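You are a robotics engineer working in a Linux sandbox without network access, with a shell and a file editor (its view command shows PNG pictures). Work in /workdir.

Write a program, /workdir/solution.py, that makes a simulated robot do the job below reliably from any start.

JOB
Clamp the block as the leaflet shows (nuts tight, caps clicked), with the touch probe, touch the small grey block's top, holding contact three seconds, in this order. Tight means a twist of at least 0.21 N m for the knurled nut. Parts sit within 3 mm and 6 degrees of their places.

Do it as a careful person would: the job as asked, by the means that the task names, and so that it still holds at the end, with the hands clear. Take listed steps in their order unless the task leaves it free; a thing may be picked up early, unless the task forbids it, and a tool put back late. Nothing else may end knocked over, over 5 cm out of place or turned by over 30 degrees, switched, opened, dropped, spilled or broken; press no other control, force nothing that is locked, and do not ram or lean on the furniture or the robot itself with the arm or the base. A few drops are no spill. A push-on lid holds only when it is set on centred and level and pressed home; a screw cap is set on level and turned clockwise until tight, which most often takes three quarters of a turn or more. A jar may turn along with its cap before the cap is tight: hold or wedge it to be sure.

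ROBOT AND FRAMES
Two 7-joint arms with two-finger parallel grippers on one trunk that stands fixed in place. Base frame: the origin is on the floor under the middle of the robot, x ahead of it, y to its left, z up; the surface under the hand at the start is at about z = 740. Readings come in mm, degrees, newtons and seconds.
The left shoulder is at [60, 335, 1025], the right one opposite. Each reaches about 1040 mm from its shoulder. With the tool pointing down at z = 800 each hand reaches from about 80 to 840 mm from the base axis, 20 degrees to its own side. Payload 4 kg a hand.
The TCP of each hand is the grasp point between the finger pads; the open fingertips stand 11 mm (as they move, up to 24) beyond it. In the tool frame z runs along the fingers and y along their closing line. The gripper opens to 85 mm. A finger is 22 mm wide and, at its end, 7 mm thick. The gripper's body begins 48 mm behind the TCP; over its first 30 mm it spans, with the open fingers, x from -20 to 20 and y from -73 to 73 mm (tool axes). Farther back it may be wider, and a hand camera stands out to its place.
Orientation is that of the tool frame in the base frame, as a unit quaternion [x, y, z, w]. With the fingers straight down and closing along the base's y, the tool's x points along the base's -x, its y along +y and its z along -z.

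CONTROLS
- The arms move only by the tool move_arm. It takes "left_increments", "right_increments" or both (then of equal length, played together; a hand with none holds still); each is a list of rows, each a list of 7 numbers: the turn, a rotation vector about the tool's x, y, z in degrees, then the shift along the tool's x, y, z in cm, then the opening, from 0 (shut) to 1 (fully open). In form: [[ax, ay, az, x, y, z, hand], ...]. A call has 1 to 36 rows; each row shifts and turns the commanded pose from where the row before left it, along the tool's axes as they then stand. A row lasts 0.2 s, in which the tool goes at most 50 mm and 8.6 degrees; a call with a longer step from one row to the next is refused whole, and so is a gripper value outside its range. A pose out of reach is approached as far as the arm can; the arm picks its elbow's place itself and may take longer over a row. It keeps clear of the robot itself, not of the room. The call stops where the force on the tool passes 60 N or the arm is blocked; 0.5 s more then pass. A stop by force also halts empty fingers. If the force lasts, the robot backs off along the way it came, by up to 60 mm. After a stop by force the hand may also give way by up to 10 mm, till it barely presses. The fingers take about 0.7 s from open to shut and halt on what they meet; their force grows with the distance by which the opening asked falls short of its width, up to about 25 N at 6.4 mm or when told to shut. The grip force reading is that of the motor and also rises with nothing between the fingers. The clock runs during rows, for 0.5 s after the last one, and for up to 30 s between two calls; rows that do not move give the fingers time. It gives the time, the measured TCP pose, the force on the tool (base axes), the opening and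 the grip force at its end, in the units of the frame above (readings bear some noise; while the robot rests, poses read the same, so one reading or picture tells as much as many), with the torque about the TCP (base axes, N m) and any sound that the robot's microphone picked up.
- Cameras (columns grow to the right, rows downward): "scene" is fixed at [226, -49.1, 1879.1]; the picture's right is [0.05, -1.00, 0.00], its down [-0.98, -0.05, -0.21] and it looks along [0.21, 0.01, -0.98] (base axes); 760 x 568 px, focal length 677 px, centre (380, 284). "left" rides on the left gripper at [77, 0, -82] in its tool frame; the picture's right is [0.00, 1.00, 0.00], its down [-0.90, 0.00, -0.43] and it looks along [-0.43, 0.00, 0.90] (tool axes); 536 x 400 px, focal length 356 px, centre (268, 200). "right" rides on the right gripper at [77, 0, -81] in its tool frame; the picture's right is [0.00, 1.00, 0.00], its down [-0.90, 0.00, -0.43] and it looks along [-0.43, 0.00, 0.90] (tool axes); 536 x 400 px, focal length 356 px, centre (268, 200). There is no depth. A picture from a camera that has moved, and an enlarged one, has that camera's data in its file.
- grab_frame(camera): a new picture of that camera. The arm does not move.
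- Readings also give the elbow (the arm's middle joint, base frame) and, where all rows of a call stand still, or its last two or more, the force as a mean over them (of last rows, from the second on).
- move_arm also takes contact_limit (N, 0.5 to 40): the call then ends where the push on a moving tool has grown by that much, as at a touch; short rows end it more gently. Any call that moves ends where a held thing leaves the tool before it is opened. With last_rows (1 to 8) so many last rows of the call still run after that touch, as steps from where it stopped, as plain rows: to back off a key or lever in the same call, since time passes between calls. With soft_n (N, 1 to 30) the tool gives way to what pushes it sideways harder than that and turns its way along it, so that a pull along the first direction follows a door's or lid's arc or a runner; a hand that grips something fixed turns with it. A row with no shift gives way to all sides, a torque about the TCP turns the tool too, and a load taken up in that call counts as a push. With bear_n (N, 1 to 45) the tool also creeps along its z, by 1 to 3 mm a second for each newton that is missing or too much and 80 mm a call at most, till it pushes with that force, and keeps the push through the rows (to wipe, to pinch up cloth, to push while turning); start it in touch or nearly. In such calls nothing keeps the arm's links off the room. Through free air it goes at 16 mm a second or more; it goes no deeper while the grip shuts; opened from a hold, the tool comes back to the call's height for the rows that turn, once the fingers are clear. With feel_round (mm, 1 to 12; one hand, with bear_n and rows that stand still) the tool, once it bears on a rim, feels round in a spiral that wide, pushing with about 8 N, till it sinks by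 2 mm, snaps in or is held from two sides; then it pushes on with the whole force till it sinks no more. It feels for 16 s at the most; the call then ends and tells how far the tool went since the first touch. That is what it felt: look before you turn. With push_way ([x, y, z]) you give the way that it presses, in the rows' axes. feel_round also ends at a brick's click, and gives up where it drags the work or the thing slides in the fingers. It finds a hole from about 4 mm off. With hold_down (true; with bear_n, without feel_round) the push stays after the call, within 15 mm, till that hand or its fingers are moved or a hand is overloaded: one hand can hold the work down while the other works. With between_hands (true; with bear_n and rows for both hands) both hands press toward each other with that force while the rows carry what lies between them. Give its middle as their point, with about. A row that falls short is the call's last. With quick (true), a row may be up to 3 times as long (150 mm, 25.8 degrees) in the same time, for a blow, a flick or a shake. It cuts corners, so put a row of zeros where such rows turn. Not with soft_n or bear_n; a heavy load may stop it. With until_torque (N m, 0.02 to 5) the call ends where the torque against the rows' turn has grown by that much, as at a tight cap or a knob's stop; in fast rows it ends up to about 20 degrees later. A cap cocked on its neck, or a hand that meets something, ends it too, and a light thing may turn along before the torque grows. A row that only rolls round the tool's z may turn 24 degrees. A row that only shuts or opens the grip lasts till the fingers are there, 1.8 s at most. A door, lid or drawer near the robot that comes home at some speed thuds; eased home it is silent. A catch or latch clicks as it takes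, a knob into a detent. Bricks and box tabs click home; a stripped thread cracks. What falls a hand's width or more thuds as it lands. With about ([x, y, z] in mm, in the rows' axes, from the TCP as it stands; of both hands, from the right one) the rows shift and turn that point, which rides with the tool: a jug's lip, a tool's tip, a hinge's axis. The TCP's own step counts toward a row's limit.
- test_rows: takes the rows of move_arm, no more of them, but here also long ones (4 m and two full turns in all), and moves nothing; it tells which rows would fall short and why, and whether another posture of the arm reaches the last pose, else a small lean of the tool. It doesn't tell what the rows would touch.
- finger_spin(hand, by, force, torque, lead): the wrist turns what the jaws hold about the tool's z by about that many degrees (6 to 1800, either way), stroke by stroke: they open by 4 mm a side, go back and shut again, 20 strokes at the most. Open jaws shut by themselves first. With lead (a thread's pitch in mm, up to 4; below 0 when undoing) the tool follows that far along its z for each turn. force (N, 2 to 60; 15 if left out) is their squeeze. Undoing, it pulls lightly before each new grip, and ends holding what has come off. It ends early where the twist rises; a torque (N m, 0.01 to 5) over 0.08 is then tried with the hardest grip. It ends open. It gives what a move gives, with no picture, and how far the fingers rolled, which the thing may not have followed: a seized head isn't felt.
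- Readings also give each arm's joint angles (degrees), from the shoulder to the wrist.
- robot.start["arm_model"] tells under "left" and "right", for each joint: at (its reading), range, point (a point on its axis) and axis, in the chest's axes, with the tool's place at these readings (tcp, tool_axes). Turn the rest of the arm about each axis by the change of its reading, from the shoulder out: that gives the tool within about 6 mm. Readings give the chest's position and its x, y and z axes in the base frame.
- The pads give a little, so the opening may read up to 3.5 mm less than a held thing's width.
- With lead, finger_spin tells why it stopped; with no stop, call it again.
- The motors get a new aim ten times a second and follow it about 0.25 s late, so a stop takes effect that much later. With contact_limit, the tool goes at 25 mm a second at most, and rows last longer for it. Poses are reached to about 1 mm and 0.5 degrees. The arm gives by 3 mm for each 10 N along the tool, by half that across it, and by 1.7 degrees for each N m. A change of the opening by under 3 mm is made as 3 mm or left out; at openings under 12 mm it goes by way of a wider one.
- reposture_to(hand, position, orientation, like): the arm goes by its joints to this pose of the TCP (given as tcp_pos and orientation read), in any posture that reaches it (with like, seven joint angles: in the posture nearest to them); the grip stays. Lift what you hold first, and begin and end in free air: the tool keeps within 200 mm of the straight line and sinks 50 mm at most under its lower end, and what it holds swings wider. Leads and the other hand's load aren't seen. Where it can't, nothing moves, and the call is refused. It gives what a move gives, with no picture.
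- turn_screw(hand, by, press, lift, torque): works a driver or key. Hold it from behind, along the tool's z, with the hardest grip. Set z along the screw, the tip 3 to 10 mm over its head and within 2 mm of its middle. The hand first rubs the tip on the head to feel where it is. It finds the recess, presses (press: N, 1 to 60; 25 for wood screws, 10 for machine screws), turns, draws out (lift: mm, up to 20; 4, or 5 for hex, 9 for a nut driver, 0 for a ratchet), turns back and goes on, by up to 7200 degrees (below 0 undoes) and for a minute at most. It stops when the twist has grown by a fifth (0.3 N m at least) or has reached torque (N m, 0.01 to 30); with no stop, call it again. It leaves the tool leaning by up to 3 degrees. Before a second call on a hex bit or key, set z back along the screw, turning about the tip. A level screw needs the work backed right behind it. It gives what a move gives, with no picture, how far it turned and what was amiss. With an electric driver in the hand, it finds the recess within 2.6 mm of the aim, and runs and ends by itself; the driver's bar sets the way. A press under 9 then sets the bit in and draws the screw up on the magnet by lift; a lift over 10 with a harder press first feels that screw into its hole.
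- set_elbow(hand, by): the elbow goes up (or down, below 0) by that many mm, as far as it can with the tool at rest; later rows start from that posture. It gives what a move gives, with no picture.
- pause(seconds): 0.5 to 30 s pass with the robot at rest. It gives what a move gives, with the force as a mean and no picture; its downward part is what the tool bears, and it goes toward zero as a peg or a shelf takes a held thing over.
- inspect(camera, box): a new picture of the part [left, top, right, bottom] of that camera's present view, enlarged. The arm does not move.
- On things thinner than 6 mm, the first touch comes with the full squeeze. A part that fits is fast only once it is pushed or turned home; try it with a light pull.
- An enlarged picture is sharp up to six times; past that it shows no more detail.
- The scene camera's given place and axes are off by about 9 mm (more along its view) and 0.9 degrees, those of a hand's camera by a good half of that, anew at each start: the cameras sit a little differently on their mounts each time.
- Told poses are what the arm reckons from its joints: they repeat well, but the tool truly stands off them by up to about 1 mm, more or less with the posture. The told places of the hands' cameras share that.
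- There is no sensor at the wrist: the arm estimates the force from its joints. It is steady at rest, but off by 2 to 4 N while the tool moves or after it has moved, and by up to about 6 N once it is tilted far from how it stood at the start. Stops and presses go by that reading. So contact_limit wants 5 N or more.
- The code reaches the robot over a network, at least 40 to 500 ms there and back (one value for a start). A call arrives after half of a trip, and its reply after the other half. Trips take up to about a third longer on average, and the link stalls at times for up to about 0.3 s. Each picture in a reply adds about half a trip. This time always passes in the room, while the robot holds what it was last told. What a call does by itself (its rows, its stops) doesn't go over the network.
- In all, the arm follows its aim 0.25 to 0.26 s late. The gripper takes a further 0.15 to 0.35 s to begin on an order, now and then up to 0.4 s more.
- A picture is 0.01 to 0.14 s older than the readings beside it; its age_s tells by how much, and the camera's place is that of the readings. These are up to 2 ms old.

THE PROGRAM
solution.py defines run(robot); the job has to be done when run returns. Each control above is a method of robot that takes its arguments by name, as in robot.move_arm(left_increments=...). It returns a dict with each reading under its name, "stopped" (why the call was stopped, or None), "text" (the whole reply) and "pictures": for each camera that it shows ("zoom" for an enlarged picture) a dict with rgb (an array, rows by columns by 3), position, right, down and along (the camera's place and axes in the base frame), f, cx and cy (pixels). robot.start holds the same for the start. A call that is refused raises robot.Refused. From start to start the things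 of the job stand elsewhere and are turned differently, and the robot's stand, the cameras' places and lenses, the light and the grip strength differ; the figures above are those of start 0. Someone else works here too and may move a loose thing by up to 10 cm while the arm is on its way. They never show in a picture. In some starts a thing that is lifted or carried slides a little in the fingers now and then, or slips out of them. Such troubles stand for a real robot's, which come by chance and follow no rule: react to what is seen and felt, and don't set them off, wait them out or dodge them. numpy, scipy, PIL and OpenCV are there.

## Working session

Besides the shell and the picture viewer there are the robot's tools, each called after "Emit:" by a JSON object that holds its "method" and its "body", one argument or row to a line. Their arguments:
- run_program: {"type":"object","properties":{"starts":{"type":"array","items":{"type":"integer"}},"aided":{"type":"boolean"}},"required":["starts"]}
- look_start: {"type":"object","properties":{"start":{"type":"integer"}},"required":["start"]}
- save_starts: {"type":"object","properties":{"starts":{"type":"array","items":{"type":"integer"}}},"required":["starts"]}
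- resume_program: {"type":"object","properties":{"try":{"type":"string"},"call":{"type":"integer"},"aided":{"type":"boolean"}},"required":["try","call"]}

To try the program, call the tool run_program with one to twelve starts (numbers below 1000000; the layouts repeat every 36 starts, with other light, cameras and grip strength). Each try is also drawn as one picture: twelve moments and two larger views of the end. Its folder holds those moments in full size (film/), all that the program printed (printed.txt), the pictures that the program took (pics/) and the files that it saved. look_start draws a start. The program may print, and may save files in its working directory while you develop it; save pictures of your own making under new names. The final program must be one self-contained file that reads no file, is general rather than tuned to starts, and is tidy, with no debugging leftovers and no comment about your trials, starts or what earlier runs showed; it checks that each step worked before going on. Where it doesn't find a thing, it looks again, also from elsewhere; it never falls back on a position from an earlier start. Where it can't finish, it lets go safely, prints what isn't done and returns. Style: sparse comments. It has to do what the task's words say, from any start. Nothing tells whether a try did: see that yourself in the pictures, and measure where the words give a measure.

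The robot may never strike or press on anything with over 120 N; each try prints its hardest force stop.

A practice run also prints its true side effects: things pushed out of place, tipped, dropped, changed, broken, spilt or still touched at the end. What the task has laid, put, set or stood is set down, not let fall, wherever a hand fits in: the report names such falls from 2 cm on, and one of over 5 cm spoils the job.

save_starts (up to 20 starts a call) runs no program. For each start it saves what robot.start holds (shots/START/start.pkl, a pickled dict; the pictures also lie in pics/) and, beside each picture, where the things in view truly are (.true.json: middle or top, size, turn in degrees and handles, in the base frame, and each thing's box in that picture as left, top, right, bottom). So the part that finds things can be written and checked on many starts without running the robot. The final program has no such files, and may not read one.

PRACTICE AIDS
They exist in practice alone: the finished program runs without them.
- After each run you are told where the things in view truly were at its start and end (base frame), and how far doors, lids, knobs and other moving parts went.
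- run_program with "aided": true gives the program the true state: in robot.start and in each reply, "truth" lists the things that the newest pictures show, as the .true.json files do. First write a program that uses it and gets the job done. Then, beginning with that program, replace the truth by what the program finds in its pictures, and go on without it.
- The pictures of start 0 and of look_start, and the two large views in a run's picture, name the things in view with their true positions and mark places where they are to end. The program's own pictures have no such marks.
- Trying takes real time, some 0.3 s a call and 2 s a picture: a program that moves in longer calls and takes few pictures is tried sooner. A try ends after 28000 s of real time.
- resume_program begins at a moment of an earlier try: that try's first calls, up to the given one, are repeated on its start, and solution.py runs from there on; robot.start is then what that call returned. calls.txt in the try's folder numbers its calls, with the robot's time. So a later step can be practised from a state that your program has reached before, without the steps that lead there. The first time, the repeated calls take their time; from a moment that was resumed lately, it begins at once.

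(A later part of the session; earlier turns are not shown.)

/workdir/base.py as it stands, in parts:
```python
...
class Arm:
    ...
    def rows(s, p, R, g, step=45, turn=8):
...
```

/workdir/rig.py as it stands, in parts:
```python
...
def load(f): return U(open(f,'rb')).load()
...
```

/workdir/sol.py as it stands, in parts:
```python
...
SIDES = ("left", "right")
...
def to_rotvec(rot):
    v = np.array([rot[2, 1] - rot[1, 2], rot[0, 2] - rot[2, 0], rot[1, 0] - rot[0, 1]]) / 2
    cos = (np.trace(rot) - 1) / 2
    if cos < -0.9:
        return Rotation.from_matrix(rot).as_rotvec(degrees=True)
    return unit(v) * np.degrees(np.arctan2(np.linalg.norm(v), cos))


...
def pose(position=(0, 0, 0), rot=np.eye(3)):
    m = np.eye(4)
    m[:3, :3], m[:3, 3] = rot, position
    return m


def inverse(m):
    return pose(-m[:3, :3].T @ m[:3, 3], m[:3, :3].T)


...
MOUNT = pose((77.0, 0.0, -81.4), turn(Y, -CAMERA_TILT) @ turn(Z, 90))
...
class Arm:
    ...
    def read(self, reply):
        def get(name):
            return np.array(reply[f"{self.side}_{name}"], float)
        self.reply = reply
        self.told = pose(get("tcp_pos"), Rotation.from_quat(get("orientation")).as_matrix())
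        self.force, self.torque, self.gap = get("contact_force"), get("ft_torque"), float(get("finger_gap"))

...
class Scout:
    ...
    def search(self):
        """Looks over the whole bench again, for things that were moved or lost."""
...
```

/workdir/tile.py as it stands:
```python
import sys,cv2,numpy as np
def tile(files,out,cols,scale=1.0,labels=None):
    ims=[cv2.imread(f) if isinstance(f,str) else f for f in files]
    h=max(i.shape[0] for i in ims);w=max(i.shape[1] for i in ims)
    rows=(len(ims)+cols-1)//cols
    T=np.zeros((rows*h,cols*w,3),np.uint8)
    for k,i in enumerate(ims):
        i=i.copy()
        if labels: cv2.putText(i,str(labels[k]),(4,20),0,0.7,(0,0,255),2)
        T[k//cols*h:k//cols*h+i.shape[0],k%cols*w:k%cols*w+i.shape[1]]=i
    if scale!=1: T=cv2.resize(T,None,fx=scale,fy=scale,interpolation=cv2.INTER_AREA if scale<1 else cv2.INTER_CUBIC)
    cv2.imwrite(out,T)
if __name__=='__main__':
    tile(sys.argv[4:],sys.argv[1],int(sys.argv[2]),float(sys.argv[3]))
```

View /workdir/v/a.png

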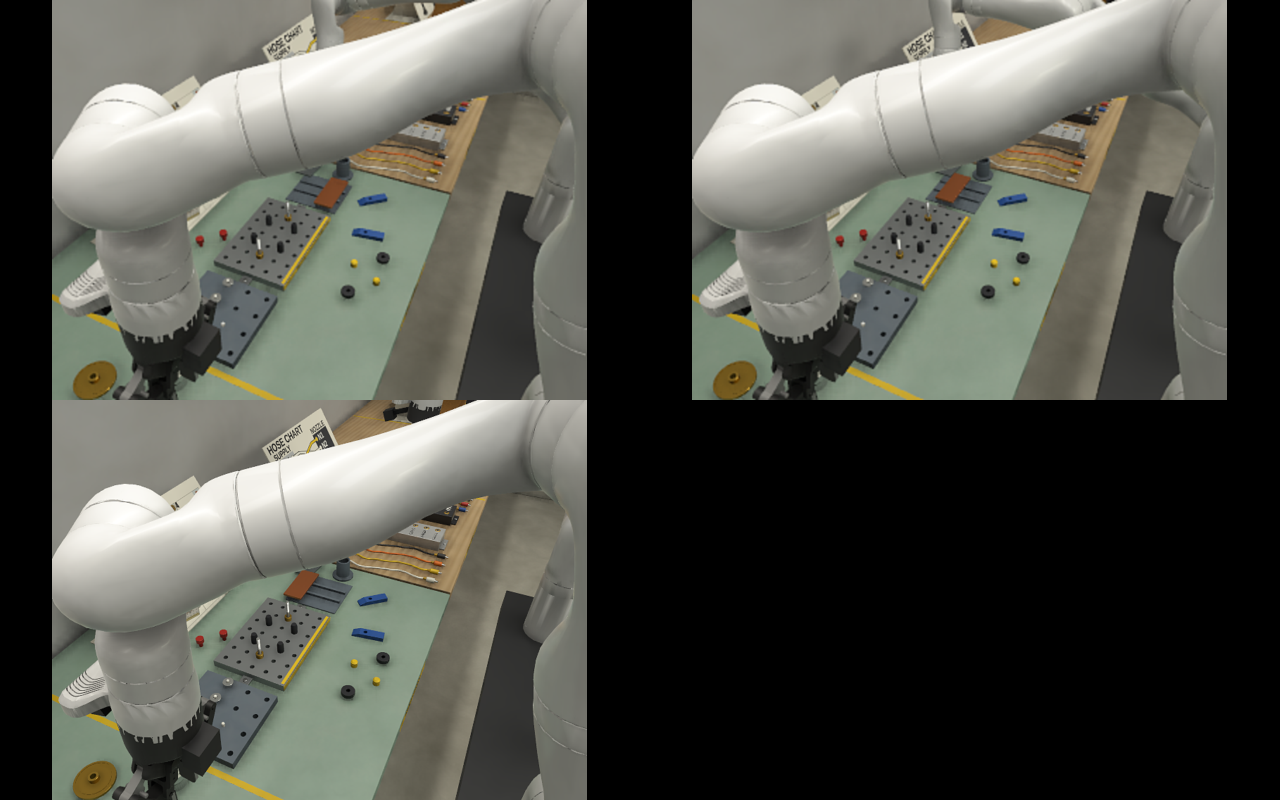

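```bash
cd /workdir; cat rig.py | head -120; cat src/d_plate.py
```

```text
"""dev harness: logging, pictures, checkpoints"""
import os; os.environ['OPENBLAS_NUM_THREADS']='1'
import sys,time,pickle,io,traceback
import sol
from sol import *
from dev import draw
from tile import tile
cv2.setNumThreads(1)
np.set_printoptions(precision=2,suppress=True,linewidth=200)
SH={v.name:v for v in vars(sol).values() if isinstance(v,Shape)}
Thing.__repr__=lambda t:'<%s %s t%d h%d m%.2f>'%(t.shape.name.split()[-1],np.round(t.middle,1).tolist(),t.tilt,heading(t.pose[:3,0] if t.shape.turns and t.shape is not PROBE else t.pose[:3,2]),t.match)
def hoprepr(h):
    if h.arm is None: return 'NO_HOP'
    f=lambda o:'(c%.1f yaw%d tilt%d open%.0f rise%.1f)'%(o.cost,heading(o.tool[:3,0]),angle(o.tool[:3,2],-Z),o.opening,o.rise)
    return '%.1f %s grip %d c%.1f %s %s -> %s %s'%(h.cost,h.arm.side,angle(h.grip.tool[:3,2],-Z),h.grip.cost,h.start,f(h.pick),h.end,f(h.place))
Hop.__repr__=hoprepr
class Spy:
    def __init__(s,robot,n=0): s._r=robot; s.start=robot.start; s.Refused=robot.Refused; s.n=n; s.t=0; s.truth={}
    def __getattr__(s,name):
        def call(**kw):
            s.n+=1; o=getattr(s._r,name)(**kw); s.t=o.get('time',s.t)
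            if 'truth' in o: s.truth=o['truth']['things'] if isinstance(o['truth'],dict) else o['truth']
            for l in o['text'].splitlines():
                if 'sound' in l.lower() or 'heard' in l.lower(): note('   >>',l)
            return o
        return call
R=None; T0=time.time(); NP=[0]
def pack(v):
    w=View.__new__(View); w.__dict__.update({k:x for k,x in v.__dict__.items() if k not in('light','contrast','tones')})
    w.free=w.free.astype(np.uint8); w.plain=w.plain.astype(np.float16); return w
def unpack(v):
    v.free=v.free.astype(np.float32); v.plain=v.plain.astype(np.float32); return v
def note(*a,show=None):
    tag=''
    if show:
        views,things,pt,r=show; NP[0]+=1; tag='[n%03d]'%NP[0]; os.makedirs('n',exist_ok=True)
        tile([draw(v,things,crop=None if pt is None else (pt,r,300)) for v in views],'n/%03d.jpg'%NP[0],4)
        dump(([pack(v) for v in views],things,pt,a[0]),'n/%03d.pkl'%NP[0])
    print('%d %.0f/%.0f/%.0f'%(R.n,R.t,time.time()-T0,time.process_time()) if R else '',*a,tag,flush=True)
sol.note=note
class P(pickle.Pickler):
    def persistent_id(s,o):
        if isinstance(o,Shape) and SH.get(o.name) is o: return o.name
        if isinstance(o,Spy): return 'robot'
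class U(pickle.Unpickler):
    def persistent_load(s,k): return R if k=='robot' else SH[k]
def dump(o,f):
    with open(f,'wb') as h: P(h).dump(o)
def load(f): return U(open(f,'rb')).load()
def begin(robot,n=0):
    global R
    R=Spy(robot,n); sys.stdout=open('log.txt','w'); return R
def checkpoint(job,extra=None):
    dump((job,extra),'c%d.pkl'%R.n); note('== checkpoint',R.n)
sol.checkpoint=checkpoint
def restore(robot,run,n):
    begin(robot,n); return load('/workdir/runs/%s/c%d.pkl'%(run,n))

# ---------------------------------------------------------------- the fixture plate

def dark_spots(view, grid, z):
    """How much each cell of a level grid looks like a hole, from 0 to 1."""
    light = np.log(view.level(view.light, grid, z) + 8)
    wide, core = disc(8 / grid.step).astype(np.uint8), disc(3 / grid.step)
    depth = cv2.filter2D(cv2.morphologyEx(light, cv2.MORPH_CLOSE, wide) - light, -1, core / core.sum())
    return np.clip(depth, 0, 0.6) / 0.6 * cv2.erode(view.level(view.free, grid, z), wide)


def find_plate(view):
    """The plate's pose from the lattice of its holes, and the share of holes that agree."""
    z = BENCH_Z + PLATE_THICKNESS
    grid = Grid((200, -500), (950, 600), 2.0)
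    dark = dark_spots(view, grid, z)
    dark = (dark + cv2.dilate(dark, np.ones((3, 3), np.uint8))) / 2
    between = np.array([(i * PITCH, j * PITCH, 0) for i in np.arange(-1.5, 2) for j in np.arange(-2.5, 3)])
    n = int(130 / grid.step)
    best = (-1, None)
    for yaw in np.arange(-30, 30.1, 1.5):
        lattice = np.zeros((2 * n + 1, 2 * n + 1), np.float32)
        for spots, weight in ((HOLES, 1), (between, -1)):
            cells = np.round(spots @ turn(Z, yaw).T / grid.step).astype(int) + n
            lattice[cells[:, 0], cells[:, 1]] = weight / len(HOLES)
        score = cv2.filter2D(dark, -1, lattice, borderType=cv2.BORDER_CONSTANT)
        cell = np.unravel_index(score.argmax(), score.shape)
        if score[cell] > best[0]:
            best = (score[cell], pose([*grid.place(cell), z], turn(Z, yaw)))
    return best[1], best[0]


def snap_to_lattice(view, plate):
    """The plate's pose moved by less than half a pitch so that it meets the holes of this view."""
    grid = Grid(plate[:2, 3] - 160, plate[:2, 3] + 160, 1.0)
    dark = dark_spots(view, grid, plate[2, 3])
    moves = np.array([(i, j, 0) for i in range(-16, 17) for j in range(-16, 17)])
    best = (-1, plate)
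    for yaw in (0, -1, 1, -2, 2):
        guess = plate @ pose(rot=turn(Z, yaw))
        cells = np.round(grid.cell(apply(guess, HOLES) + moves[:, None])).astype(int)
        score = dark[cells[..., 0], cells[..., 1]].sum(1)
        if score.max() > best[0] + 0.1:
            best = (score.max(), shifted(guess, moves[score > score.max() - 0.2].mean(0)))
    return best[1]


def hole_pixel(view, centre):
    """Where the rim of the hole near centre is in the picture, or None if it is covered."""
    spokes, radii = circle(24), np.arange(2.0, 9.01, 0.125)
    for _ in range(3):
        pixels = view.project(centre + spokes[:, None] * radii[:, None])
        if not view.shows(pixels).all():
            return None
        profile = view.sample(pixels, view.light)
        slope = ndimage.gaussian_filter1d(profile, 5 / max(view.scale(centre), 1), axis=1, order=1)
        weight = np.maximum(slope - 0.6 * slope.max(1, keepdims=True), 0) + 1e-9
        rim = weight @ radii / weight.sum(1)
        fit = np.linalg.lstsq(np.c_[spokes[:, :2], np.ones(24)], rim, rcond=None)[0]
        centre = centre + [fit[0], fit[1], 0]
    rough = np.abs(rim - np.c_[spokes[:, :2], np.ones(24)] @ fit).max()
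    if rough > 0.6 or abs(fit[2] - HOLE_RADIUS) > 0.8 or profile[:, :8].mean() > 0.75 * profile[:, -8:].mean():
        return None
    return view.project(centre)


def plate_holes(view, plate):
    found = [(hole, hole_pixel(view, apply(plate, hole))) for hole in HOLES]
    found = [(hole, pixel) for hole, pixel in found if pixel is not None]
    return np.array([f[0] for f in found]).reshape(-1, 3), np.array([f[1] for f in found]).reshape(-1, 2)


def calibrate(views, plate):
    """The camera's correction on its mount and the plate's pose, from views of the plate's holes."""
    state = np.r_[np.zeros(6), plate[:3, 3], heading(plate[:3, 0])]
    for first in (True, False):
        seen = []
        for view in views:
            view.correct(nudge(state[:6]))
            guess = pose(state[6:9], turn(Z, state[9]))
            holes, pixels = plate_holes(view, snap_to_lattice(view, guess) if first else guess)
            if len(holes) >= 6:
                seen.append((view, holes, pixels))
        if len(seen) < 4:
            return None

        def residuals(x):
            fix, where, out = nudge(x[:6]), pose(x[6:9], turn(Z, x[9])), [0.02 * x[:3]]
            for view, holes, pixels in seen:
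                view.correct(fix)
                out.append(((view.project(apply(where, holes)) - pixels) / view.scale(x[6:9])).ravel())
            return np.concatenate(out)
        result = least_squares(residuals, state, loss="soft_l1", f_scale=0.4)
        state = result.x
    if np.std(result.fun) > 0.7:
        return None
    return nudge(state[:6]), pose(state[6:9], turn(Z, state[9]))



def plate_error(view, plate):
    """How far from its place the plate's holes appear in a view, or None if too few show."""
    holes, pixels = plate_holes(view, plate)
    if len(holes) < 3:
        return None
    points = apply(plate, holes)

    def residuals(move):
        return np.r_[((view.project(points + move) - pixels) / view.scale(points)[:, None]).ravel(), 0.2 * move[2]]
    return least_squares(residuals, np.zeros(3), loss="soft_l1", f_scale=0.2).x
```

```bash
cd /workdir; cat > t40.py <<'E'
import rig,glob,re,sys
from rig import *
for d in sorted(glob.glob('runs/019_*')+glob.glob('runs/020_*')):
    cs=sorted(glob.glob(d+'/c*.pkl'),key=lambda f:int(re.findall(r'c(\d+).pkl',f)[0]))
    cs=[c for c in cs if re.search(r'/c\d+.pkl',c)]
    try: job,_=load(cs[-1])
    except Exception as e: print(d,e); continue
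    print(d[5:],*[f"| {a.side[0]} shift {a.shift.round(1)} off {np.mean(a.offsets[-30:],0).round(1)} sd {np.std(a.offsets,0).round(1)} fix {a.fix[:3,3].round(1)} {to_rotvec(a.fix[:3,:3]).round(1)}" for a in job.arms])
E
sed -i "s/glob.glob(d+'\/c\*.pkl')/glob.glob(d+'\/c[0-9]*.pkl')/" t40.py; python3 t40.py
```

```text
019_start76 | l shift [ 0.   0.  -0.6] off [1.1 0.  0.2] sd [0.2 0.2 0.2] fix [-2.  -1.5 -0.6] [ 0.6 -0.4 -0.7] | r shift [0.7 0.1 0.8] off [ 0.3  0.  -0.5] sd [0.2 0.2 0.2] fix [2.2 5.3 7.3] [ 0.1  0.5 -0.3]
019_start78 | l shift [ 0.   0.  -0.3] off [-0.5 -0.7  0.2] sd [0.1 0.1 0.2] fix [-4.5  2.7 10.8] [-0.7  0.2 -0. ] | r shift [ 0.6 -0.5  0.8] off [-0.1 -0.1 -0.3] sd [0.2 0.1 0.2] fix [-2.3  2.3 17.5] [-0.2 -0.2 -0.3]
019_start81 | l shift [0. 0. 0.] off [ 0.5 -0.7  0.1] sd [0.2 0.2 0.2] fix [-2.5 -4.3 -8.1] [-0.2  0.5  0.6] | r shift [-0.5 -0.2  0.3] off [ 0.3 -0.  -0.4] sd [0.2 0.2 0.2] fix [ 0.4 -4.  -4. ] [ 0.1 -0.1  0.2]
019_start84 | l shift [ 0.  0. -0.] off [-0.5  0.6  0.2] sd [0.2 0.2 0.2] fix [4.4 1.5 5.7] [-0.1 -0.2 -0.5] | r shift [-0.9  1.6 -0.3] off [-0.3  0.2 -0.4] sd [0.2 0.2 0.2] fix [0.4 3.9 2.3] [ 0.7 -0.4  0. ]
019_start87 | l shift [ 0.   0.  -2.7] off [ 0.5 -0.8  0.2] sd [0.2 0.2 0.2] fix [ 6.9 -0.6  7.9] [ 0.1 -0.7  0. ] | r shift [ 0.6  0.1 -1.1] off [ 0.1 -0.1 -0.4] sd [0.2 0.2 0.2] fix [-1.6 -0.   2.2] [ 0.  0. -0.]
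019_start91 | l shift [ 0.   0.  -0.8] off [ 0.5 -0.1  0.2] sd [0.2 0.2 0.2] fix [-3.3  2.2 -2.4] [0.5 0.4 0.5] | r shift [0.3 0.2 0.8] off [ 0.1 -0.  -0.3] sd [0.2 0.2 0.2] fix [-4.6  4.2 -6.1] [0.2 0.2 0.3]
019_start93 | l shift [ 0.   0.  -0.4] off [-1.   0.4  0.3] sd [0.2 0.2 0.2] fix [-3.7 -3.5  0.2] [-0.6  0.5 -0. ] | r shift [-0.  -0.3  0.7] off [-0.2  0.1 -0.5] sd [0.2 0.2 0.3] fix [ -6.9   1.6 -12.1] [0.5 0.7 0.3]
019_start94 | l shift [0.  0.  0.1] off [0.6 0.4 0.4] sd [0.2 0.2 0.2] fix [-1.7  0.2  8.7] [-0.2  0.3  0.1] | r shift [ 1.3  1.2 -0. ] off [ 0.1  0.1 -0.3] sd [0.3 0.2 0.2] fix [ 2.7 -2.2 -1.2] [ 0.3 -0.1  0.5]
019_start95 | l shift [ 0.   0.  -0.9] off [0.6 0.1 0.2] sd [0.2 0.2 0.2] fix [ 0.5 -5.  -5. ] [-0.4 -0.2 -0.1] | r shift [ 0.6  1.3 -0.8] off [ 0.   0.  -0.3] sd [0.2 0.3 0.3] fix [-5.1  6.6 -6. ] [ 0.4 -0.5  0.4]
019_start97 | l shift [ 0.   0.  -0.2] off [-0.6  0.8  0.2] sd [0.2 0.3 0.2] fix [-3.6 -4.8 -0.4] [0.6 0.  0.2] | r shift [-0.5  0.4 -0. ] off [-0.   0.2 -0.5] sd [0.2 0.3 0.3] fix [ 1.8 -2.9  6.5] [-0.4 -0.3  0.2]
020_start100 | l shift [ 0.   0.  -2.4] off [ 0.2 -1.   0.1] sd [0.2 0.2 0.3] fix [ 0.1 -3.1  0.9] [ 0.4 -0.5 -0.6] | r shift [ 0.  -0.1  0.7] off [-0.1 -1.5 -6.4] sd [2.7 2.1 1.8] fix [  6.    2.2 -19.2] [-0.3  0.3  0.1]
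020_start101 | l shift [ 0.   0.  -0.8] off [ 0.5 -0.7  0.2] sd [0.2 0.1 0.2] fix [ 4.2 -2.5  5. ] [ 0.1 -0.  -0.4] | r shift [ 1.2 -0.7  0.3] off [ 0.3 -0.2 -0.4] sd [0.2 0.2 0.2] fix [ 2.4  5.2 -2.7] [ 0.3 -0.2 -0.2]
020_start102 | l shift [ 0.   0.  -0.5] off [-0.3 -0.9  0.3] sd [0.2 0.2 0.2] fix [ 1.1  3.4 -1. ] [-0.3 -0.1  0.4] | r shift [-0.3 -0.  -0. ] off [-0.1 -0.3 -0.6] sd [0.2 0.3 0.2] fix [ -7.1   2.3 -13.3] [-0.5  0.4 -0.4]
020_start106 | l shift [ 0.   0.  -0.3] off [0.1 0.7 0.3] sd [0.2 0.2 0.2] fix [1.5 2.1 5.7] [-0.1  0.5 -0.1] | r shift [-0.9 -0.5 -0.3] off [-0.1  0.2 -0.3] sd [0.2 0.2 0.3] fix [ 5.1  5.1 -4.4] [-0.5 -0.  -0.1]
020_start107 | l shift [ 0.   0.  -0.5] off [-0.4 -0.8  0.3] sd [0.2 0.2 0.2] fix [-4.9 -1.6  3.6] [0.1 0.4 0.1] | r shift [-0.7 -1.1  0.1] off [-0.2 -0.2 -0.5] sd [0.2 0.2 0.2] fix [ 4.3 -0.3 -0.8] [0.  0.3 0.3]
020_start72 | l shift [ 0.   0.  -0.1] off [-0.9  0.6  0.2] sd [0.2 0.2 0.2] fix [-3.9 -1.6 -3.6] [ 0.5 -0.   0.4] | r shift [-1.4 -0.5  0.9] off [ 0.5 -0.1 -3.1] sd [0.9 1.1 0.5] fix [  1.4   8.2 -13.5] [-0.1  0.1  0. ]
020_start73 | l shift [ 0.  0. -1.] off [-0.9  0.   0.2] sd [0.2 0.2 0.2] fix [ 1.9  2.9 12.8] [ 0.7 -0.2  0.2] | r shift [-0.9 -0.5  1.2] off [-0.2  0.  -0.5] sd [0.2 0.2 0.2] fix [-1.9  1.8 14.9] [ 0.4  0.  -0.2]
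020_start75 | l shift [0. 0. 2.] off [1.  0.7 0.3] sd [0.2 0.2 0.3] fix [-1.1 -0.5 14.5] [-0.1 -0.  -0.2] | r shift [1.2 1.1 0.5] off [ 0.3  0.1 -0.6] sd [0.2 0.3 0.3] fix [  5.9   2.8 -10.5] [ 0.1 -0.   0.4]
020_start77 | l shift [0.  0.  0.5] off [0.7 0.1 0.1] sd [0.2 0.2 0.3] fix [ 6.3 -3.5  2.7] [ 0.1  0.2 -0.2] | r shift [-0.2  1.7  0.7] off [ 0.3  0.  -0.3] sd [0.2 0.2 0.3] fix [-1.8 -2.5 -5. ] [-0.   0.1  0.1]
020_start98 | l shift [ 0.   0.  -0.7] off [ 0.9 -0.   0. ] sd [0.2 0.2 0.2] fix [-0.1  0.5 10. ] [ 0.3 -0.5  0.1] | r shift [ 0.6 -0.1  0.3] off [ 0.2 -0.1 -0.4] sd [0.2 0.3 0.2] fix [-2.9 -3.1  3.8] [-0.2  0.3 -0.3]
```

```bash
cd /workdir; grep -n 'MOUNT' src/*.py | cut -c1-200; sed -n 1,75p src/c_view.py; cat > t41.py <<'E'
import rig,glob,re,sys
from rig import *
import pickle
for s in range(36):
    st=pickle.load(open(f'shots/{s}/start.pkl','rb'))
    out=[]
    for side in SIDES:
        p=st['pictures'][side]
        told=pose(st[side+'_tcp_pos'],Rotation.from_quat(st[side+'_orientation']).as_matrix())
        cam=pose(p['position'],np.c_[p['right'],p['down'],p['along']])
        m=inverse(told)@cam
        out+= [m[:3,3].round(1), to_rotvec(m[:3,:3]@MOUNT[:3,:3].T).round(2), round(p['f'],1)]
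    print(s,*out)
E
python3 t41.py
```

```text
src/g_hand.py:6:MOUNT = pose((77.0, 0.0, -81.4), turn(Y, -CAMERA_TILT) @ turn(Z, 90))
src/h_arm.py:67:    rot = turn(Z, yaw) @ turn(Y, lean - CAMERA_TILT) @ downward(0) @ MOUNT[:3, :3]
src/h_arm.py:68:    return pose(point - distance * rot[:, 2], rot) @ inverse(MOUNT)
src/h_arm.py:173:        told = shifted(self.now, -self.shift) @ MOUNT
src/h_arm.py:191:        self.offsets.append((view.told @ inverse(MOUNT))[:3, 3] - self.told[:3, 3])
src/h_arm.py:199:        strike([view], [Thing(fingers(round(view.gap, 1)), shifted(view.told @ inverse(MOUNT), self.shift))], 3)
src/k_scout.py:175:                camera = downward(heading(point - arm.chain.shoulder) + yaw) @ MOUNT[:3, :3]
src/k_scout.py:178:                found.append((arm, pose(point + distance * line, rot) @ inverse(MOUNT), line, 12 * clear - distance / 100 - line[2] * 10))


# ---------------------------------------------------------------- pictures

HUES = {"red": (6, 18, 0.3), "copper": (44, 16, 0.22), "gold": (77, 15, 0.25), "blue": (232, 35, 0.2)}
SHADED = {"yellow": "gold", "brass": "gold", "steel": "pale", "grey": "pale"}


def ramp(values, low, high):
    return np.clip((values - low) / (high - low), 0, 1)


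def mat_tone(rgb):
    """The logarithm of the green mat's colour in a picture, which sets white balance and exposure."""
    tone = np.log(cv2.blur(np.asarray(rgb, np.float32), (7, 7)) + 4).reshape(-1, 3)
    green = tone[:, 1] - (tone[:, 0] + tone[:, 2]) / 2
    likely = tone[(green > 0.06) & (green < 0.2) & (tone[:, 0] - tone[:, 1] < -0.02) & (tone[:, 1] > 4)]
    return np.median(likely if len(likely) else tone, 0)


class View:
    """A picture with its camera; fix (on the mount) and shift (in the room) correct the told camera.

    free is 0 where the picture shows the hand or a thing that is already known, and plain is 1 where it shows
    the furniture.
    """

    def __init__(self, picture, fix=np.eye(4), shift=np.zeros(3), mat=None):
        self.rgb = np.ascontiguousarray(picture["rgb"], np.uint8)
        axes = np.array([picture["right"], picture["down"], picture["along"]], float).T
        u, _, vt = np.linalg.svd(axes)
        self.told = pose(picture["position"], u @ vt)
        self.f = float(picture["f"])
        self.centre = np.array([picture["cx"], picture["cy"]], float) - 0.5
        self.size = np.array(self.rgb.shape[1::-1])
        self.free = np.ones(self.rgb.shape[:2], np.float32)
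        self.plain = np.zeros(self.rgb.shape[:2], np.float32)
        self.softness = 0.7 if self.f < 500 else 1.0
        self.mat = mat
        self.correct(fix, shift)

    def correct(self, fix, shift=np.zeros(3)):
        self.pose = shifted(self.told @ fix, shift)
        self.eye = self.pose[:3, 3]

    def resampled(self, factor, corner, size):
        move = np.array([[factor, 0, -corner[0]], [0, factor, -corner[1]]])
        rgb = self.rgb if factor > 0.8 else cv2.GaussianBlur(self.rgb, (0, 0), 0.4 / factor)
        right, down, along = self.pose[:3, :3].T
        cx, cy = self.centre * factor - corner + 0.5
        part = View(dict(rgb=cv2.warpAffine(rgb, move, size, borderMode=cv2.BORDER_REPLICATE), position=self.eye,
                         right=right, down=down, along=along, f=self.f * factor, cx=cx, cy=cy), mat=self.mat)
        part.free, part.plain = (cv2.warpAffine(mask, move, size) for mask in (self.free, self.plain))
        part.softness = max(0.7, self.softness * factor)
        return part

    def without(self, things):
        """The view with some more things struck from it."""
        view = copy.copy(self)
        view.free = self.free * ~self.outline(things, 1)
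        return view

    def halved(self):
        return self.resampled(0.5, np.zeros(2), self.size // 2)

    def around(self, point, radius, scale=np.inf):
        """The part of the picture round a point, with at most scale pixels to the mm."""
        factor = min(1.0, scale / self.scale(point))
        half = 1.25 * radius * self.scale(point) * factor + 5
        low = np.floor(np.clip(self.project(point) * factor - half, -4, self.size * factor - 4))
        high = np.ceil(np.clip(self.project(point) * factor + half, low + 8, self.size * factor + 4))
        return self.resampled(factor, low, (high - low).astype(int))

    def project(self, points):
        local = (np.asarray(points, float) - self.eye) @ self.pose[:3, :3]
0 [ 77.5  -0.8 -81.8] [ 0.12 -0.01 -0.01] 355.9 [ 77.4  -0.1 -80.6] [ 0.06 -0.05 -0.04] 355.9
1 [ 78.1  -0.3 -81.5] [-0.06  0.05 -0.08] 355.9 [ 77.2  -0.  -81.1] [-0.    0.11 -0.06] 355.9
2 [ 75.7  -0.3 -81.6] [-0.09  0.09  0.03] 355.9 [ 76.5  -0.1 -81.3] [-0.06  0.13 -0.03] 355.9
3 [ 77.8  -0.  -81.8] [0.02 0.06 0.03] 355.9 [ 77.2  -0.2 -81. ] [ 0.07  0.04 -0.03] 355.9
4 [ 76.8  -1.1 -81.9] [ 0.07  0.09 -0.14] 355.9 [ 77.    0.  -81.1] [ 0.02  0.11 -0.14] 355.9
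5 [ 77.1   0.9 -81.7] [-0.06  0.08 -0.11] 355.9 [ 76.8   0.2 -81.3] [-0.05  0.1  -0.02] 355.9
6 [ 77.3   1.  -81.8] [-0.03  0.08  0.03] 355.9 [ 77.   -0.1 -80.8] [0.02 0.07 0.08] 355.9
7 [ 76.1   0.5 -81.7] [ 0.01 -0.04 -0.05] 355.9 [ 76.9   0.3 -80.7] [ 0.01 -0.09 -0.09] 355.9
8 [ 75.9   0.4 -82.2] [-0.01  0.14  0.  ] 355.9 [ 76.5   0.2 -81.1] [-0.02  0.09  0.02] 355.9
9 [ 77.2   0.6 -81.9] [0.02 0.12 0.06] 355.9 [ 76.9   0.  -81.1] [0.02 0.1  0.04] 355.9
10 [ 75.9  -0.2 -81.6] [0.04 0.   0.07] 355.9 [ 76.5  -0.1 -80.6] [ 0.04 -0.02 -0.01] 355.9
11 [ 76.5   0.7 -81.6] [-0.    0.02 -0.04] 355.9 [ 76.8   0.2 -81. ] [-0.06  0.06 -0.1 ] 355.9
12 [ 77.6   0.6 -81.7] [-0.05 -0.01  0.02] 355.9 [ 77.   -0.1 -81. ] [0.02 0.09 0.  ] 355.9
13 [ 77.4   0.7 -81.8] [ 0.06  0.1  -0.09] 355.9 [ 76.8   0.4 -81.1] [-0.04  0.14 -0.13] 355.9
14 [ 76.8   0.7 -81.4] [ 0.04  0.17 -0.03] 355.9 [ 77.3   0.1 -81.1] [ 0.03  0.06 -0.13] 355.9
15 [ 76.3   0.2 -81.3] [ 0.07  0.01 -0.06] 355.9 [ 76.8   0.2 -81.3] [ 0.16  0.09 -0.02] 355.9
16 [ 77.1  -0.3 -81.6] [-0.06  0.13 -0.05] 355.9 [ 77.1  -0.3 -81.1] [-0.04  0.11 -0.  ] 355.9
17 [ 76.8  -1.  -81.4] [ 0.04  0.01 -0.14] 355.9 [ 76.8   0.  -81.2] [ 0.12  0.16 -0.08] 355.9
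18 [ 76.1   0.2 -81.6] [0.03 0.05 0.03] 355.9 [ 77.    0.3 -81.2] [0.06 0.08 0.03] 355.9
19 [ 77.8   0.5 -81.8] [-0.07  0.02  0.03] 355.9 [ 76.8   0.4 -81.4] [ 0.02  0.08 -0.01] 355.9
20 [ 73.1  -0.4 -76.7] [-0.05  0.1  -0.08] 355.9 [ 74.4  -0.  -76.1] [ 0.04  0.02 -0.03] 355.9
21 [ 75.9   0.3 -81.8] [0.13 0.05 0.03] 355.9 [ 76.7  -0.1 -81. ] [ 0.06  0.04 -0.05] 355.9
22 [ 76.9   1.4 -81.6] [-0.02  0.07  0.03] 355.9 [ 77.    0.6 -81.1] [0.01 0.09 0.12] 355.9
23 [ 77.2   1.1 -81.6] [-0.03 -0.02  0.02] 355.9 [ 77.    0.1 -80.9] [-0.07 -0.    0.04] 355.9
24 [ 77.    0.7 -81.6] [-0.02  0.04  0.02] 355.9 [ 77.1   0.4 -80.9] [0.1  0.03 0.05] 355.9
25 [ 77.7  -0.4 -81.8] [0.05 0.07 0.05] 355.9 [ 77.1  -0.2 -81.1] [ 0.04 -0.03 -0.01] 355.9
26 [ 76.3   0.7 -81.9] [-0.    0.05 -0.05] 355.9 [ 77.1   0.2 -81. ] [ 0.    0.01 -0.09] 355.9
27 [ 75.7  -0.2 -81.9] [0.03 0.05 0.01] 355.9 [ 76.8  -0.1 -81. ] [-0.    0.03 -0.03] 355.9
28 [ 77.9   0.  -81.6] [ 0.01  0.05 -0.04] 355.9 [ 77.5  -0.2 -81. ] [-0.09  0.11  0.05] 355.9
29 [ 77.1  -0.9 -81.5] [-0.02  0.04 -0.04] 355.9 [ 77.    0.  -81.1] [-0.06  0.03 -0.06] 355.9
30 [ 76.6  -1.  -81.8] [ 0.01 -0.02  0.03] 355.9 [ 76.6  -0.  -81.1] [0.08 0.04 0.  ] 355.9
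31 [ 76.4   0.7 -81.8] [-0.1   0.16 -0.12] 355.9 [ 76.8   0.4 -81. ] [-0.08  0.08 -0.09] 355.9
32 [ 76.6  -0.7 -81.9] [0.01 0.04 0.03] 355.9 [ 77.   -0.2 -81.1] [-0.02 -0.    0.02] 355.9
33 [ 76.   -0.  -81.3] [-0.02  0.12  0.02] 355.9 [ 76.7   0.2 -81. ] [0.02 0.17 0.03] 355.9
34 [ 75.9   0.1 -81.7] [0.04 0.15 0.05] 355.9 [ 76.7   0.3 -81.2] [0.01 0.09 0.09] 355.9
35 [ 77.7   0.1 -81.8] [-0.07  0.12 -0.06] 355.9 [ 77.2  -0.3 -81. ] [-0.13  0.06 -0.08] 355.9
```

```bash
cd /workdir; ls runs/020_start100/pics | head -8; cat runs/020_start100/pics/000_right.json; echo; cat runs/020_start100/pics/000_left.json; echo; cat runs/020_start72/pics/000_right.json
```

```text
000_left.json
000_left.png
000_right.json
000_right.png
000_scene.json
000_scene.png
006_left.json
006_left.png
{"position": [389.4, -376.6, 1105.5], "right": [-0.0003, 1.0, -0.0003], "down": [0.902, 0.0004, 0.4318], "along": [0.4318, -0.0003, -0.902], "f": 355.9, "cx": 268.0, "cy": 200.0, "age_s": 0.113}
{"position": [462.2, 71.5, 1132.5], "right": [-0.0043, 1.0, -0.0025], "down": [0.9031, 0.0049, 0.4293], "along": [0.4293, -0.0004, -0.9031], "f": 355.9, "cx": 268.0, "cy": 200.0, "age_s": 0.131}
{"position": [381.5, -348.8, 1128.0], "right": [-0.0019, 1.0, 0.0009], "down": [0.901, 0.0014, 0.4337], "along": [0.4337, 0.0016, -0.901], "f": 355.9, "cx": 268.0, "cy": 200.0, "age_s": 0.108}
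```

```bash
cd /workdir; cat > t42.py <<'E'
import re,glob,sys,numpy as np
for d in sorted(glob.glob('runs/019_*')+glob.glob('runs/020_*')):
    side=None; rows={'left':[],'right':[]}; L=open(d+'/log.txt').read().splitlines(); last=None; kind=None
    for l in L:
        m=re.search(r' hop \S+ (left|right) grip.*?<(\w+)',l)
        if m: side=m[1]; kind=m[2]
        if ' feed ' in l: last=l
        if ' confirm ' in l and last and kind in('pin','bush','post','plate','block','clamp'):
            v=[[float(x) for x in s.split()] for s in re.findall(r'\[([-\d. e]+)\]',last)]
            rows[side].append((v[0][2], v[1][2])); last=None
    print(d[5:],*[f"| {s[0]} n{len(r)} dz {np.median([a for a,b in r]):5.2f} f {np.median([b for a,b in r]):4.1f} {[round(b) for a,b in r]}" for s,r in rows.items() if r])
E
python3 t42.py; cat src/m_job.py
```

```text
019_start76 | l n8 dz  0.10 f  3.4 [4, 4, 3, 5, 0, -1, 5, 3] | r n4 dz -0.05 f -0.3 [-1, -6, 2, 0]
019_start78 | l n7 dz  0.21 f  3.8 [5, 2, 3, 5, 4, 3, 6] | r n5 dz  0.18 f -1.4 [-1, -2, -5, 0, 2]
019_start81 | l n7 dz -0.19 f  2.5 [2, 2, 3, 2, 4, 2, 0] | r n5 dz  0.32 f -0.2 [4, -1, -2, 4, 0]
019_start84 | l n5 dz -0.20 f  4.2 [2, 5, 5, 3, 4] | r n7 dz  0.08 f  1.9 [3, 2, -1, 2, 1, 3, 2]
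019_start87 | l n9 dz  0.18 f  1.8 [1, 3, 4, 2, 4, -1, 5, 0, 2] | r n3 dz  0.76 f  5.0 [5, 3, 5]
019_start91 | l n6 dz -0.20 f  4.8 [4, 5, 6, 5, 4, 6] | r n6 dz  0.00 f  1.1 [2, 1, -4, 4, 1, 1]
019_start93 | l n8 dz  0.11 f  3.7 [4, 4, 4, 2, 5, 5, 3, 2] | r n4 dz  0.14 f  0.9 [1, -3, 5, 1]
019_start94 | l n9 dz -0.03 f  2.9 [1, 3, 7, 5, 2, 4, 3, 5, 3] | r n3 dz -0.01 f  0.3 [0, -3, 4]
019_start95 | l n5 dz  0.44 f  2.3 [2, 3, 2, 1, 13] | r n7 dz -0.01 f  2.7 [3, 4, 2, 0, -2, 3, 3]
019_start97 | l n8 dz  0.22 f  3.9 [2, 3, 4, 5, 5, 4, 5, 3] | r n4 dz  0.18 f  1.6 [1, -2, 2, 3]
020_start100 | l n3 dz  0.22 f  1.9 [2, 1, 2] | r n3 dz -0.17 f  1.5 [2, 1, 2]
020_start101 | l n10 dz  0.21 f  4.5 [3, 3, 5, 7, 5, 4, 0, 6, 6, 4] | r n2 dz  0.17 f -0.9 [-3, 1]
020_start102 | l n7 dz  0.21 f  4.0 [3, 4, 5, 5, 4, 0, 4] | r n5 dz -0.10 f  2.0 [3, 0, 2, 2, 4]
020_start106 | l n6 dz -0.05 f  4.1 [4, 4, 6, 4, 4, 4] | r n6 dz  0.05 f  3.0 [4, 4, 2, -3, 2, 4]
020_start107 | l n8 dz  0.12 f  3.7 [3, 4, 4, 5, 4, 6, 0, 3] | r n4 dz  0.07 f  0.8 [2, 1, -1, 1]
020_start72 | l n9 dz  0.06 f  3.0 [5, 3, 3, 1, 4, 4, 4, 3, 2] | r n3 dz -0.45 f -1.5 [-2, -6, -1]
020_start73 | l n9 dz  0.45 f  4.3 [3, 4, 2, 5, 5, 5, 6, 3, 4] | r n3 dz  0.04 f -1.2 [-1, -1, 2]
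020_start75 | l n9 dz -0.10 f  3.4 [3, 3, 4, 3, 3, 5, 2, 5, 4] | r n3 dz -0.08 f -1.0 [-1, -2, 1]
020_start77 | l n8 dz -0.01 f  3.9 [4, 4, 4, 4, 5, 4, 3, 4] | r n4 dz  0.29 f  0.7 [6, -1, -1, 2]
020_start98 | l n10 dz  0.19 f  3.2 [5, 4, 4, 2, 4, 6, 3, 0, 2, 1] | r n2 dz  0.02 f -2.6 [-1, -4]


# ---------------------------------------------------------------- the job

THREAD_PITCH = 1.25
THREAD_LENGTH = 7.0
NUT_TORQUE = 0.35
CAP_BORE = 9.8
TOUCH_FORCE = 6.0
TOUCH_SECONDS = 4.0
DROPS = {PIN: 8.0, POST: 8.0, WASHER: 6.0}


class Seat(Thing):
    """Where a part goes; it has lead mm to travel after it meets the hole, the stud or the pins."""

    def __init__(self, shape, plate, place, lead, yaw=0):
        super().__init__(shape, plate @ pose(place, turn(Z, yaw)))
        self.lead, self.leeway, self.tried = lead, 3.5 if shape.turns else 10, False

    def skew(self, part):
        return turned(self.shape, part.pose, self.pose)

    def takes(self, part):
        """Whether a part is in this seat or has begun to go in; a strap may be askew on its stud."""
        if part.shape is not self.shape:
            return False
        off = (part.pose - self.pose)[:3, 3] if self.shape is STRAP else part.middle - self.middle
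        square = part.tilt < 6 and self.skew(part) < 55 if self.shape is STRAP else self.skew(part) < self.leeway
        return square and np.linalg.norm(off[:2]) < 2.2 and -2.5 < off[2] < self.lead - 2

    def holds(self, part):
        return self.takes(part) and self.skew(part) < self.leeway and part.middle[2] < self.middle[2] + 1.8


def leaflet(plate):
    """The leaflet's steps, each with its seats."""
    def on_studs(shape, z):
        return [Seat(shape, plate, (0, 2 * PITCH * way, z), STUD_HEIGHT - z, -90 * way) for way in (1, -1)]
    base = COPPER.height + 6
    washer = base + STRAP.height
    return [[Seat(PIN, plate, (x, y, -STEM_LENGTH), STEM_LENGTH) for x in (PITCH, -PITCH) for y in (PITCH, -PITCH)],
            on_studs(BUSH, 0),
            [Seat(COPPER, plate, (0, 0, 0), PIN.height - STEM_LENGTH, 90)],
            [Seat(BLOCK, plate, (0, 0, COPPER.height), PIN.height - STEM_LENGTH - COPPER.height, 90)],
            [Seat(POST, plate, (0, 3 * PITCH * way, -STEM_LENGTH), STEM_LENGTH) for way in (1, -1)],
            on_studs(STRAP, base), on_studs(WASHER, washer), on_studs(NUT, washer + WASHER.height),
            on_studs(CAP, STUD_HEIGHT - CAP_BORE)]


class Fitter(Handler):
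    """Builds the fixture and probes the block."""

    def __init__(self, robot):
        super().__init__(robot)
        self.touched, self.probe_home = False, None

    @cached_property
    def steps(self):
        return leaflet(self.bench.plate)

    def open_steps(self):
        steps = [[seat for seat in step if seat not in self.bench.built] for step in self.steps]
        return [step for step in steps if step]

    def in_the_way(self, seat):
        """Loose parts on the plate that must go before this seat is filled; pins and bushes may wait for their turn."""
        found = []
        for part in self.bench.parts:
            corners = apply(inverse(self.bench.plate), part.corners)
            on_plate = np.any((np.abs(corners[:, :2]) < (88, 123)).all(1))
            waits = part.shape in (PIN, BUSH) and np.linalg.norm((part.middle - seat.middle)[:2]) > 14 + part.shape.radius
            if on_plate and not waits:
                found.append(part)
        return sorted(found, key=lambda part: part.shape is seat.shape)

    def align(self, hop):
        """Brings the load over its seat; gives the tool pose that would seat it."""
        arm, seat = hop.arm, hop.end
        self.go(arm, shifted(goal(hop) @ inverse(arm.load.pose), (seat.lead + 20) * Z), step=25, rest=1)
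        self.check_load(arm)
        view = arm.look()
        note("built", [(thing.shape.name[-4:], round(float(judge(Thing(thing.shape, thing.pose), [Witness(view, thing.shape, thing.middle, 2)], self.bench.around(thing.middle, 60, [thing])).match), 2)) for thing in self.bench.built])  #dev
        strike([view], self.bench.around(seat.middle, 200, self.bench.furniture[:1]) + [Thing(seat.shape, arm.now @ arm.load.pose)])
        error = plate_error(view, self.bench.plate)
        note("plate error", error)  #dev
        return shifted(goal(hop), 0 if error is None else error) @ inverse(arm.load.pose)

    def feed(self, arm, tool, lead, rise):
        """Lowers the load to rise mm over its seat, or till it is stopped; tells how far short it is."""
        for height, step, limit in ((lead - 4, 1.4, 7), (rise + 3, 3, 9), (rise or -1.5, 1, 7)):
            if tool[2, 3] + height < arm.aim[2, 3]:
                stopped = arm.glide(shifted(tool, height * Z), step=step, contact_limit=limit)
                note("feed", stopped, arm.now[:3, 3] - tool[:3, 3], arm.force)  #dev
                if stopped:
                    break
        return arm.now[2, 3] - tool[2, 3] - rise

    def insert(self, hop):
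        """Puts the load into its seat, by feel if it catches; gives the tool pose at which it is home."""
        arm, seat = hop.arm, hop.end
        play = {NUT: THREAD_LENGTH, CAP: 2}.get(seat.shape, 0) + 2.5
        for attempt in range(3):
            tool = self.align(hop)
            rise = max(hop.place.tool[2, 3] + hop.place.rise - tool[2, 3], 0) * (hop.place.rise > 0)
            self.go(arm, shifted(tool, (seat.lead + 5) * Z), step=6, rest=1)
            short = self.feed(arm, tool, seat.lead, rise)
            if short > play and attempt:
                arm.glide(rest=4, bear_n=10, feel_round=3, push_way=arm.down())
                note("felt", arm.now[:3, 3] - tool[:3, 3], arm.force, arm.reply["text"].splitlines()[-3:])  #dev
                tool = shifted(tool, (arm.now - tool)[:3, 3] * (1, 1, 0))
                short = self.feed(arm, tool, seat.lead, rise)
            if short < play:
                return tool
        raise Mishap(f"{seat.shape.name}: does not go in")

    def tighten(self, arm, tool):
        """Runs the nut down till the twist is reached."""
        for _ in range(6):
            stopped = arm.call("finger_spin", by=1800, lead=THREAD_PITCH, torque=NUT_TORQUE)
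            note("spin", arm.now[:3, 3] - tool[:3, 3], arm.gap, arm.force, arm.torque, stopped, arm.reply["text"].splitlines()[-4:])  #dev
            arm.load, arm.opening = None, arm.gap
            if "torque asked" in (stopped or ""):
                return True
            self.go(arm, pose(tool[:3, 3] + 2 * Z, arm.aim[:3, :3]), step=2)
        return False

    def click(self, arm):
        """Presses the cap harder and harder till it is heard to snap on."""
        for force in (12, 20, 28):
            if "snap" not in arm.heard:
                arm.glide(rest=8, bear_n=force)
                note("press", arm.now[:3, 3], arm.force)  #dev
        return "snap" in arm.heard

    def finish(self, hop, tool):
        """Fastens a nut or a cap, lets go and looks whether the part sits right."""
        arm, seat = hop.arm, hop.end
        fast = self.tighten(arm, tool) if seat.shape is NUT else seat.shape is not CAP or self.click(arm) or seat.tried
        seat.tried = True
        self.let_go(arm, max(hop.place.opening, arm.gap))
        view = arm.look(seat.middle, seat.shape.radius + 12)
        others = self.bench.around(seat.middle, 60)
        seen = refine(seat, [view], others, slack=(0.6, 0.6, 3, 0, 0, 3))
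        judge(seen, [Witness(view, seat.shape, seen.middle, 2)], others)
        note("confirm", seen, seen.middle - seat.middle, fast, show=([view], [seen], seat.middle, seat.shape.radius + 10))  #dev
        if not (fast and seen.match > FAIR_MATCH[seat.shape] and seat.holds(seen)):
            seen = self.examine(FAMILY[seat.shape], seat.middle, seat)
            if not (fast and seen and seat.holds(seen)):
                raise Mishap(f"{seat.shape.name}: not home")
            self.bench.parts.remove(seen)
        self.bench.built.append(seat)

    def settle(self, seat, part):
        """Finishes a part that is found on its stud or in its hole."""
        if seat.holds(part) and seat.shape not in (NUT, CAP):
            self.bench.parts.remove(part)
            self.bench.built.append(seat)
            return
        stance = Stance(seat, self.bench, self.arms, [part], plumb=seat.shape is not STRAP)
        hop = best_hop(Stance(part, self.bench, self.arms, [part]) if seat.shape is STRAP else stance, stance)
        if not hop.arm:
            self.put_aside([part])
            return
        arm, off = hop.arm, part.middle - hop.start.middle
        self.grasp(hop._replace(start=part, pick=hop.pick._replace(tool=shifted(hop.pick.tool, off))))
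        tool = seat.pose @ inverse(arm.load.pose) if seat.shape is STRAP else shifted(arm.now, -off[2] * Z)
        self.go(arm, shifted(tool, (arm.now - tool)[2, 3] * Z), step=1.5, degrees=1.5)
        arm.heard = ""
        if self.feed(arm, tool, seat.lead, 0) > 2.5 and seat.shape not in (NUT, CAP):
            raise Mishap(f"{seat.shape.name}: stuck")
        self.finish(hop, tool)

    def strap_is_straight(self, nut):
        """Looks at the strap under a nut's seat; one that was knocked askew counts as loose again."""
        seat = next(seat for seat in self.bench.built if seat.shape is STRAP and apart(seat.pose, nut.pose)[0] < PITCH)
        views, others = self.close_views(seat.middle, 55, 2), self.bench.around(seat.middle, 60, [seat])
        witnesses = [Witness(view, STRAP, seat.middle, 25, 2.0) for view in views]
        swung = [judge(Thing(STRAP, seat.pose @ pose(rot=turn(Z, yaw))), witnesses, others) for yaw in range(-51, 52, 3)]
        seen = refine(likeliest(swung)[0], views, others, slack=(1, 1, 0, 0, 0, 3))
        note("strap", seen, seat.skew(seen), likeliest(swung)[0], show=(views, [seen], seat.middle, 60))  #dev
        if seat.skew(seen) > 1.5 * seat.leeway:
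            self.bench.built.remove(seat)
            self.bench.parts.append(seen)
        return seat in self.bench.built

    def fill(self, seat):
        """One move toward filling an empty seat."""
        found = self.in_the_way(seat)
        if len(found) > 1 or found and found[0].shape is not seat.shape:
            self.put_aside(found[:1])
            return
        hop = self.last_hop(found or self.loose(seat.shape), seat, drop=DROPS.get(seat.shape, 1.0),
                            plumb=seat.shape in (BUSH, WASHER, NUT, CAP))
        if hop and (seat.shape is not NUT or self.strap_is_straight(seat)):
            self.pick(hop)
            self.travel(hop.arm, hop.place.tool)
            hop.arm.heard = ""
            self.finish(hop, self.insert(hop))

    def build(self):
        """One move toward the leaflet's next step; True once all are done."""
        for step in self.open_steps()[:1]:
            begun = [(seat, part) for seat in step for part in self.bench.parts if seat.takes(part)]
            if begun:
                self.settle(*begun[0])
            elif any(part.shape is step[0].shape for part in self.bench.parts):
                self.fill(step[0])
            else:
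                self.loose(step[0].shape)
        return not self.open_steps()

    def hold_contact(self, arm, tool):
        """Lowers the probe's tip onto the block and keeps it there; False if the contact did not last."""
        if arm.glide(shifted(tool, 6 * Z), step=2, contact_limit=8):
            return False
        free = arm.bearing(1.0)
        stopped = arm.glide(shifted(tool, -5 * Z), step=1, contact_limit=6)
        note("touch", stopped, arm.now[:3, 3] - tool[:3, 3], free, arm.force)  #dev
        if abs(arm.now[2, 3] - tool[2, 3]) > 4:
            return False
        for _ in range(12):
            if arm.bearing(0.5) > free + TOUCH_FORCE:
                forces = [arm.bearing(TOUCH_SECONDS / 4) for _ in range(4)]
                note("held", arm.now[:3, 3] - tool[:3, 3], free, forces, show=([arm.look()], [Thing(PROBE, arm.now @ arm.load.pose)], None, 0))  #dev
                return min(forces) > free + 0.6 * TOUCH_FORCE and arm.gap > EMPTY_GAP
            self.go(arm, shifted(arm.aim, -0.8 * Z))
        return False

    def probe(self):
        """One move toward touching the block's top; True once that is done."""
        if self.touched:
            return True
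        parts = self.loose(PROBE)
        self.probe_home = self.probe_home or parts[0]
        hop = self.last_hop(parts, Seat(PROBE, self.bench.plate, (0, 0, COPPER.height + BLOCK.height), 5))
        if hop:
            self.pick(hop)
            self.travel(hop.arm, hop.place.tool)
            self.touched = any(self.hold_contact(hop.arm, self.align(hop)) for _ in range(3))
            self.go(hop.arm, shifted(hop.arm.aim, 15 * Z), step=5)
            self.set_down(hop._replace(place=hop.pick))
        return self.touched

    def put_back(self):
        """One move toward having the probe where it lay; True once it is there."""
        part, home = self.loose(PROBE)[0], self.probe_home
        if np.linalg.norm(part.middle - home.middle) < 25 and angle(part.pose[:3, 2], home.pose[:3, 2]) < 18:
            return True
        hop = self.last_hop([part], home, drop=3.0)
        if hop:
            self.move(hop)
        return False

    def persist(self, action):
        """Repeats an action until it says that it is done, for as long as the work gets on."""
        moves, mishaps, built, last = 0, 0, 0, "no headway"
        while moves < 30 and mishaps < 9:
            try:
                self.recover()
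                if self.stale:
                    self.search()
                if action():
                    return
            except (Mishap, ValueError, IndexError) as mishap:
                note("MISHAP", mishap, "" if isinstance(mishap, Mishap) else __import__("traceback").format_exc())  #dev
                mishaps, last = mishaps + 1, mishap
            moves += 1
            if self.bench and len(self.bench.built) > built:
                moves, mishaps, built = 0, 0, len(self.bench.built)
                checkpoint(self)  #dev
        raise Mishap(last)

    def withdraw(self):
        """Sets down what a hand still holds and takes the hands away from the work."""
        for _ in range(3):
            try:
                self.recover()
                if self.busy:
                    self.park(self.busy)
                return
            except (Mishap, ValueError, IndexError) as mishap:
                print(f"While taking the hands away: {mishap}")

    def not_done(self):
        steps = [f"{len(step)} x {step[0].shape.name}" for step in self.open_steps()] if self.bench else ["the fixture"]
        return steps + ["the touch with the probe"] * (not self.touched) or ["putting the probe back"]


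def run(robot):
    fitter = Fitter(robot)
    try:
        for action in (fitter.survey, fitter.build, fitter.probe, fitter.put_back):
            fitter.persist(action)
            checkpoint(fitter)  #dev
    except Mishap as mishap:
        print(f"Not done: {', '.join(fitter.not_done())} ({mishap})")
    fitter.withdraw()
```

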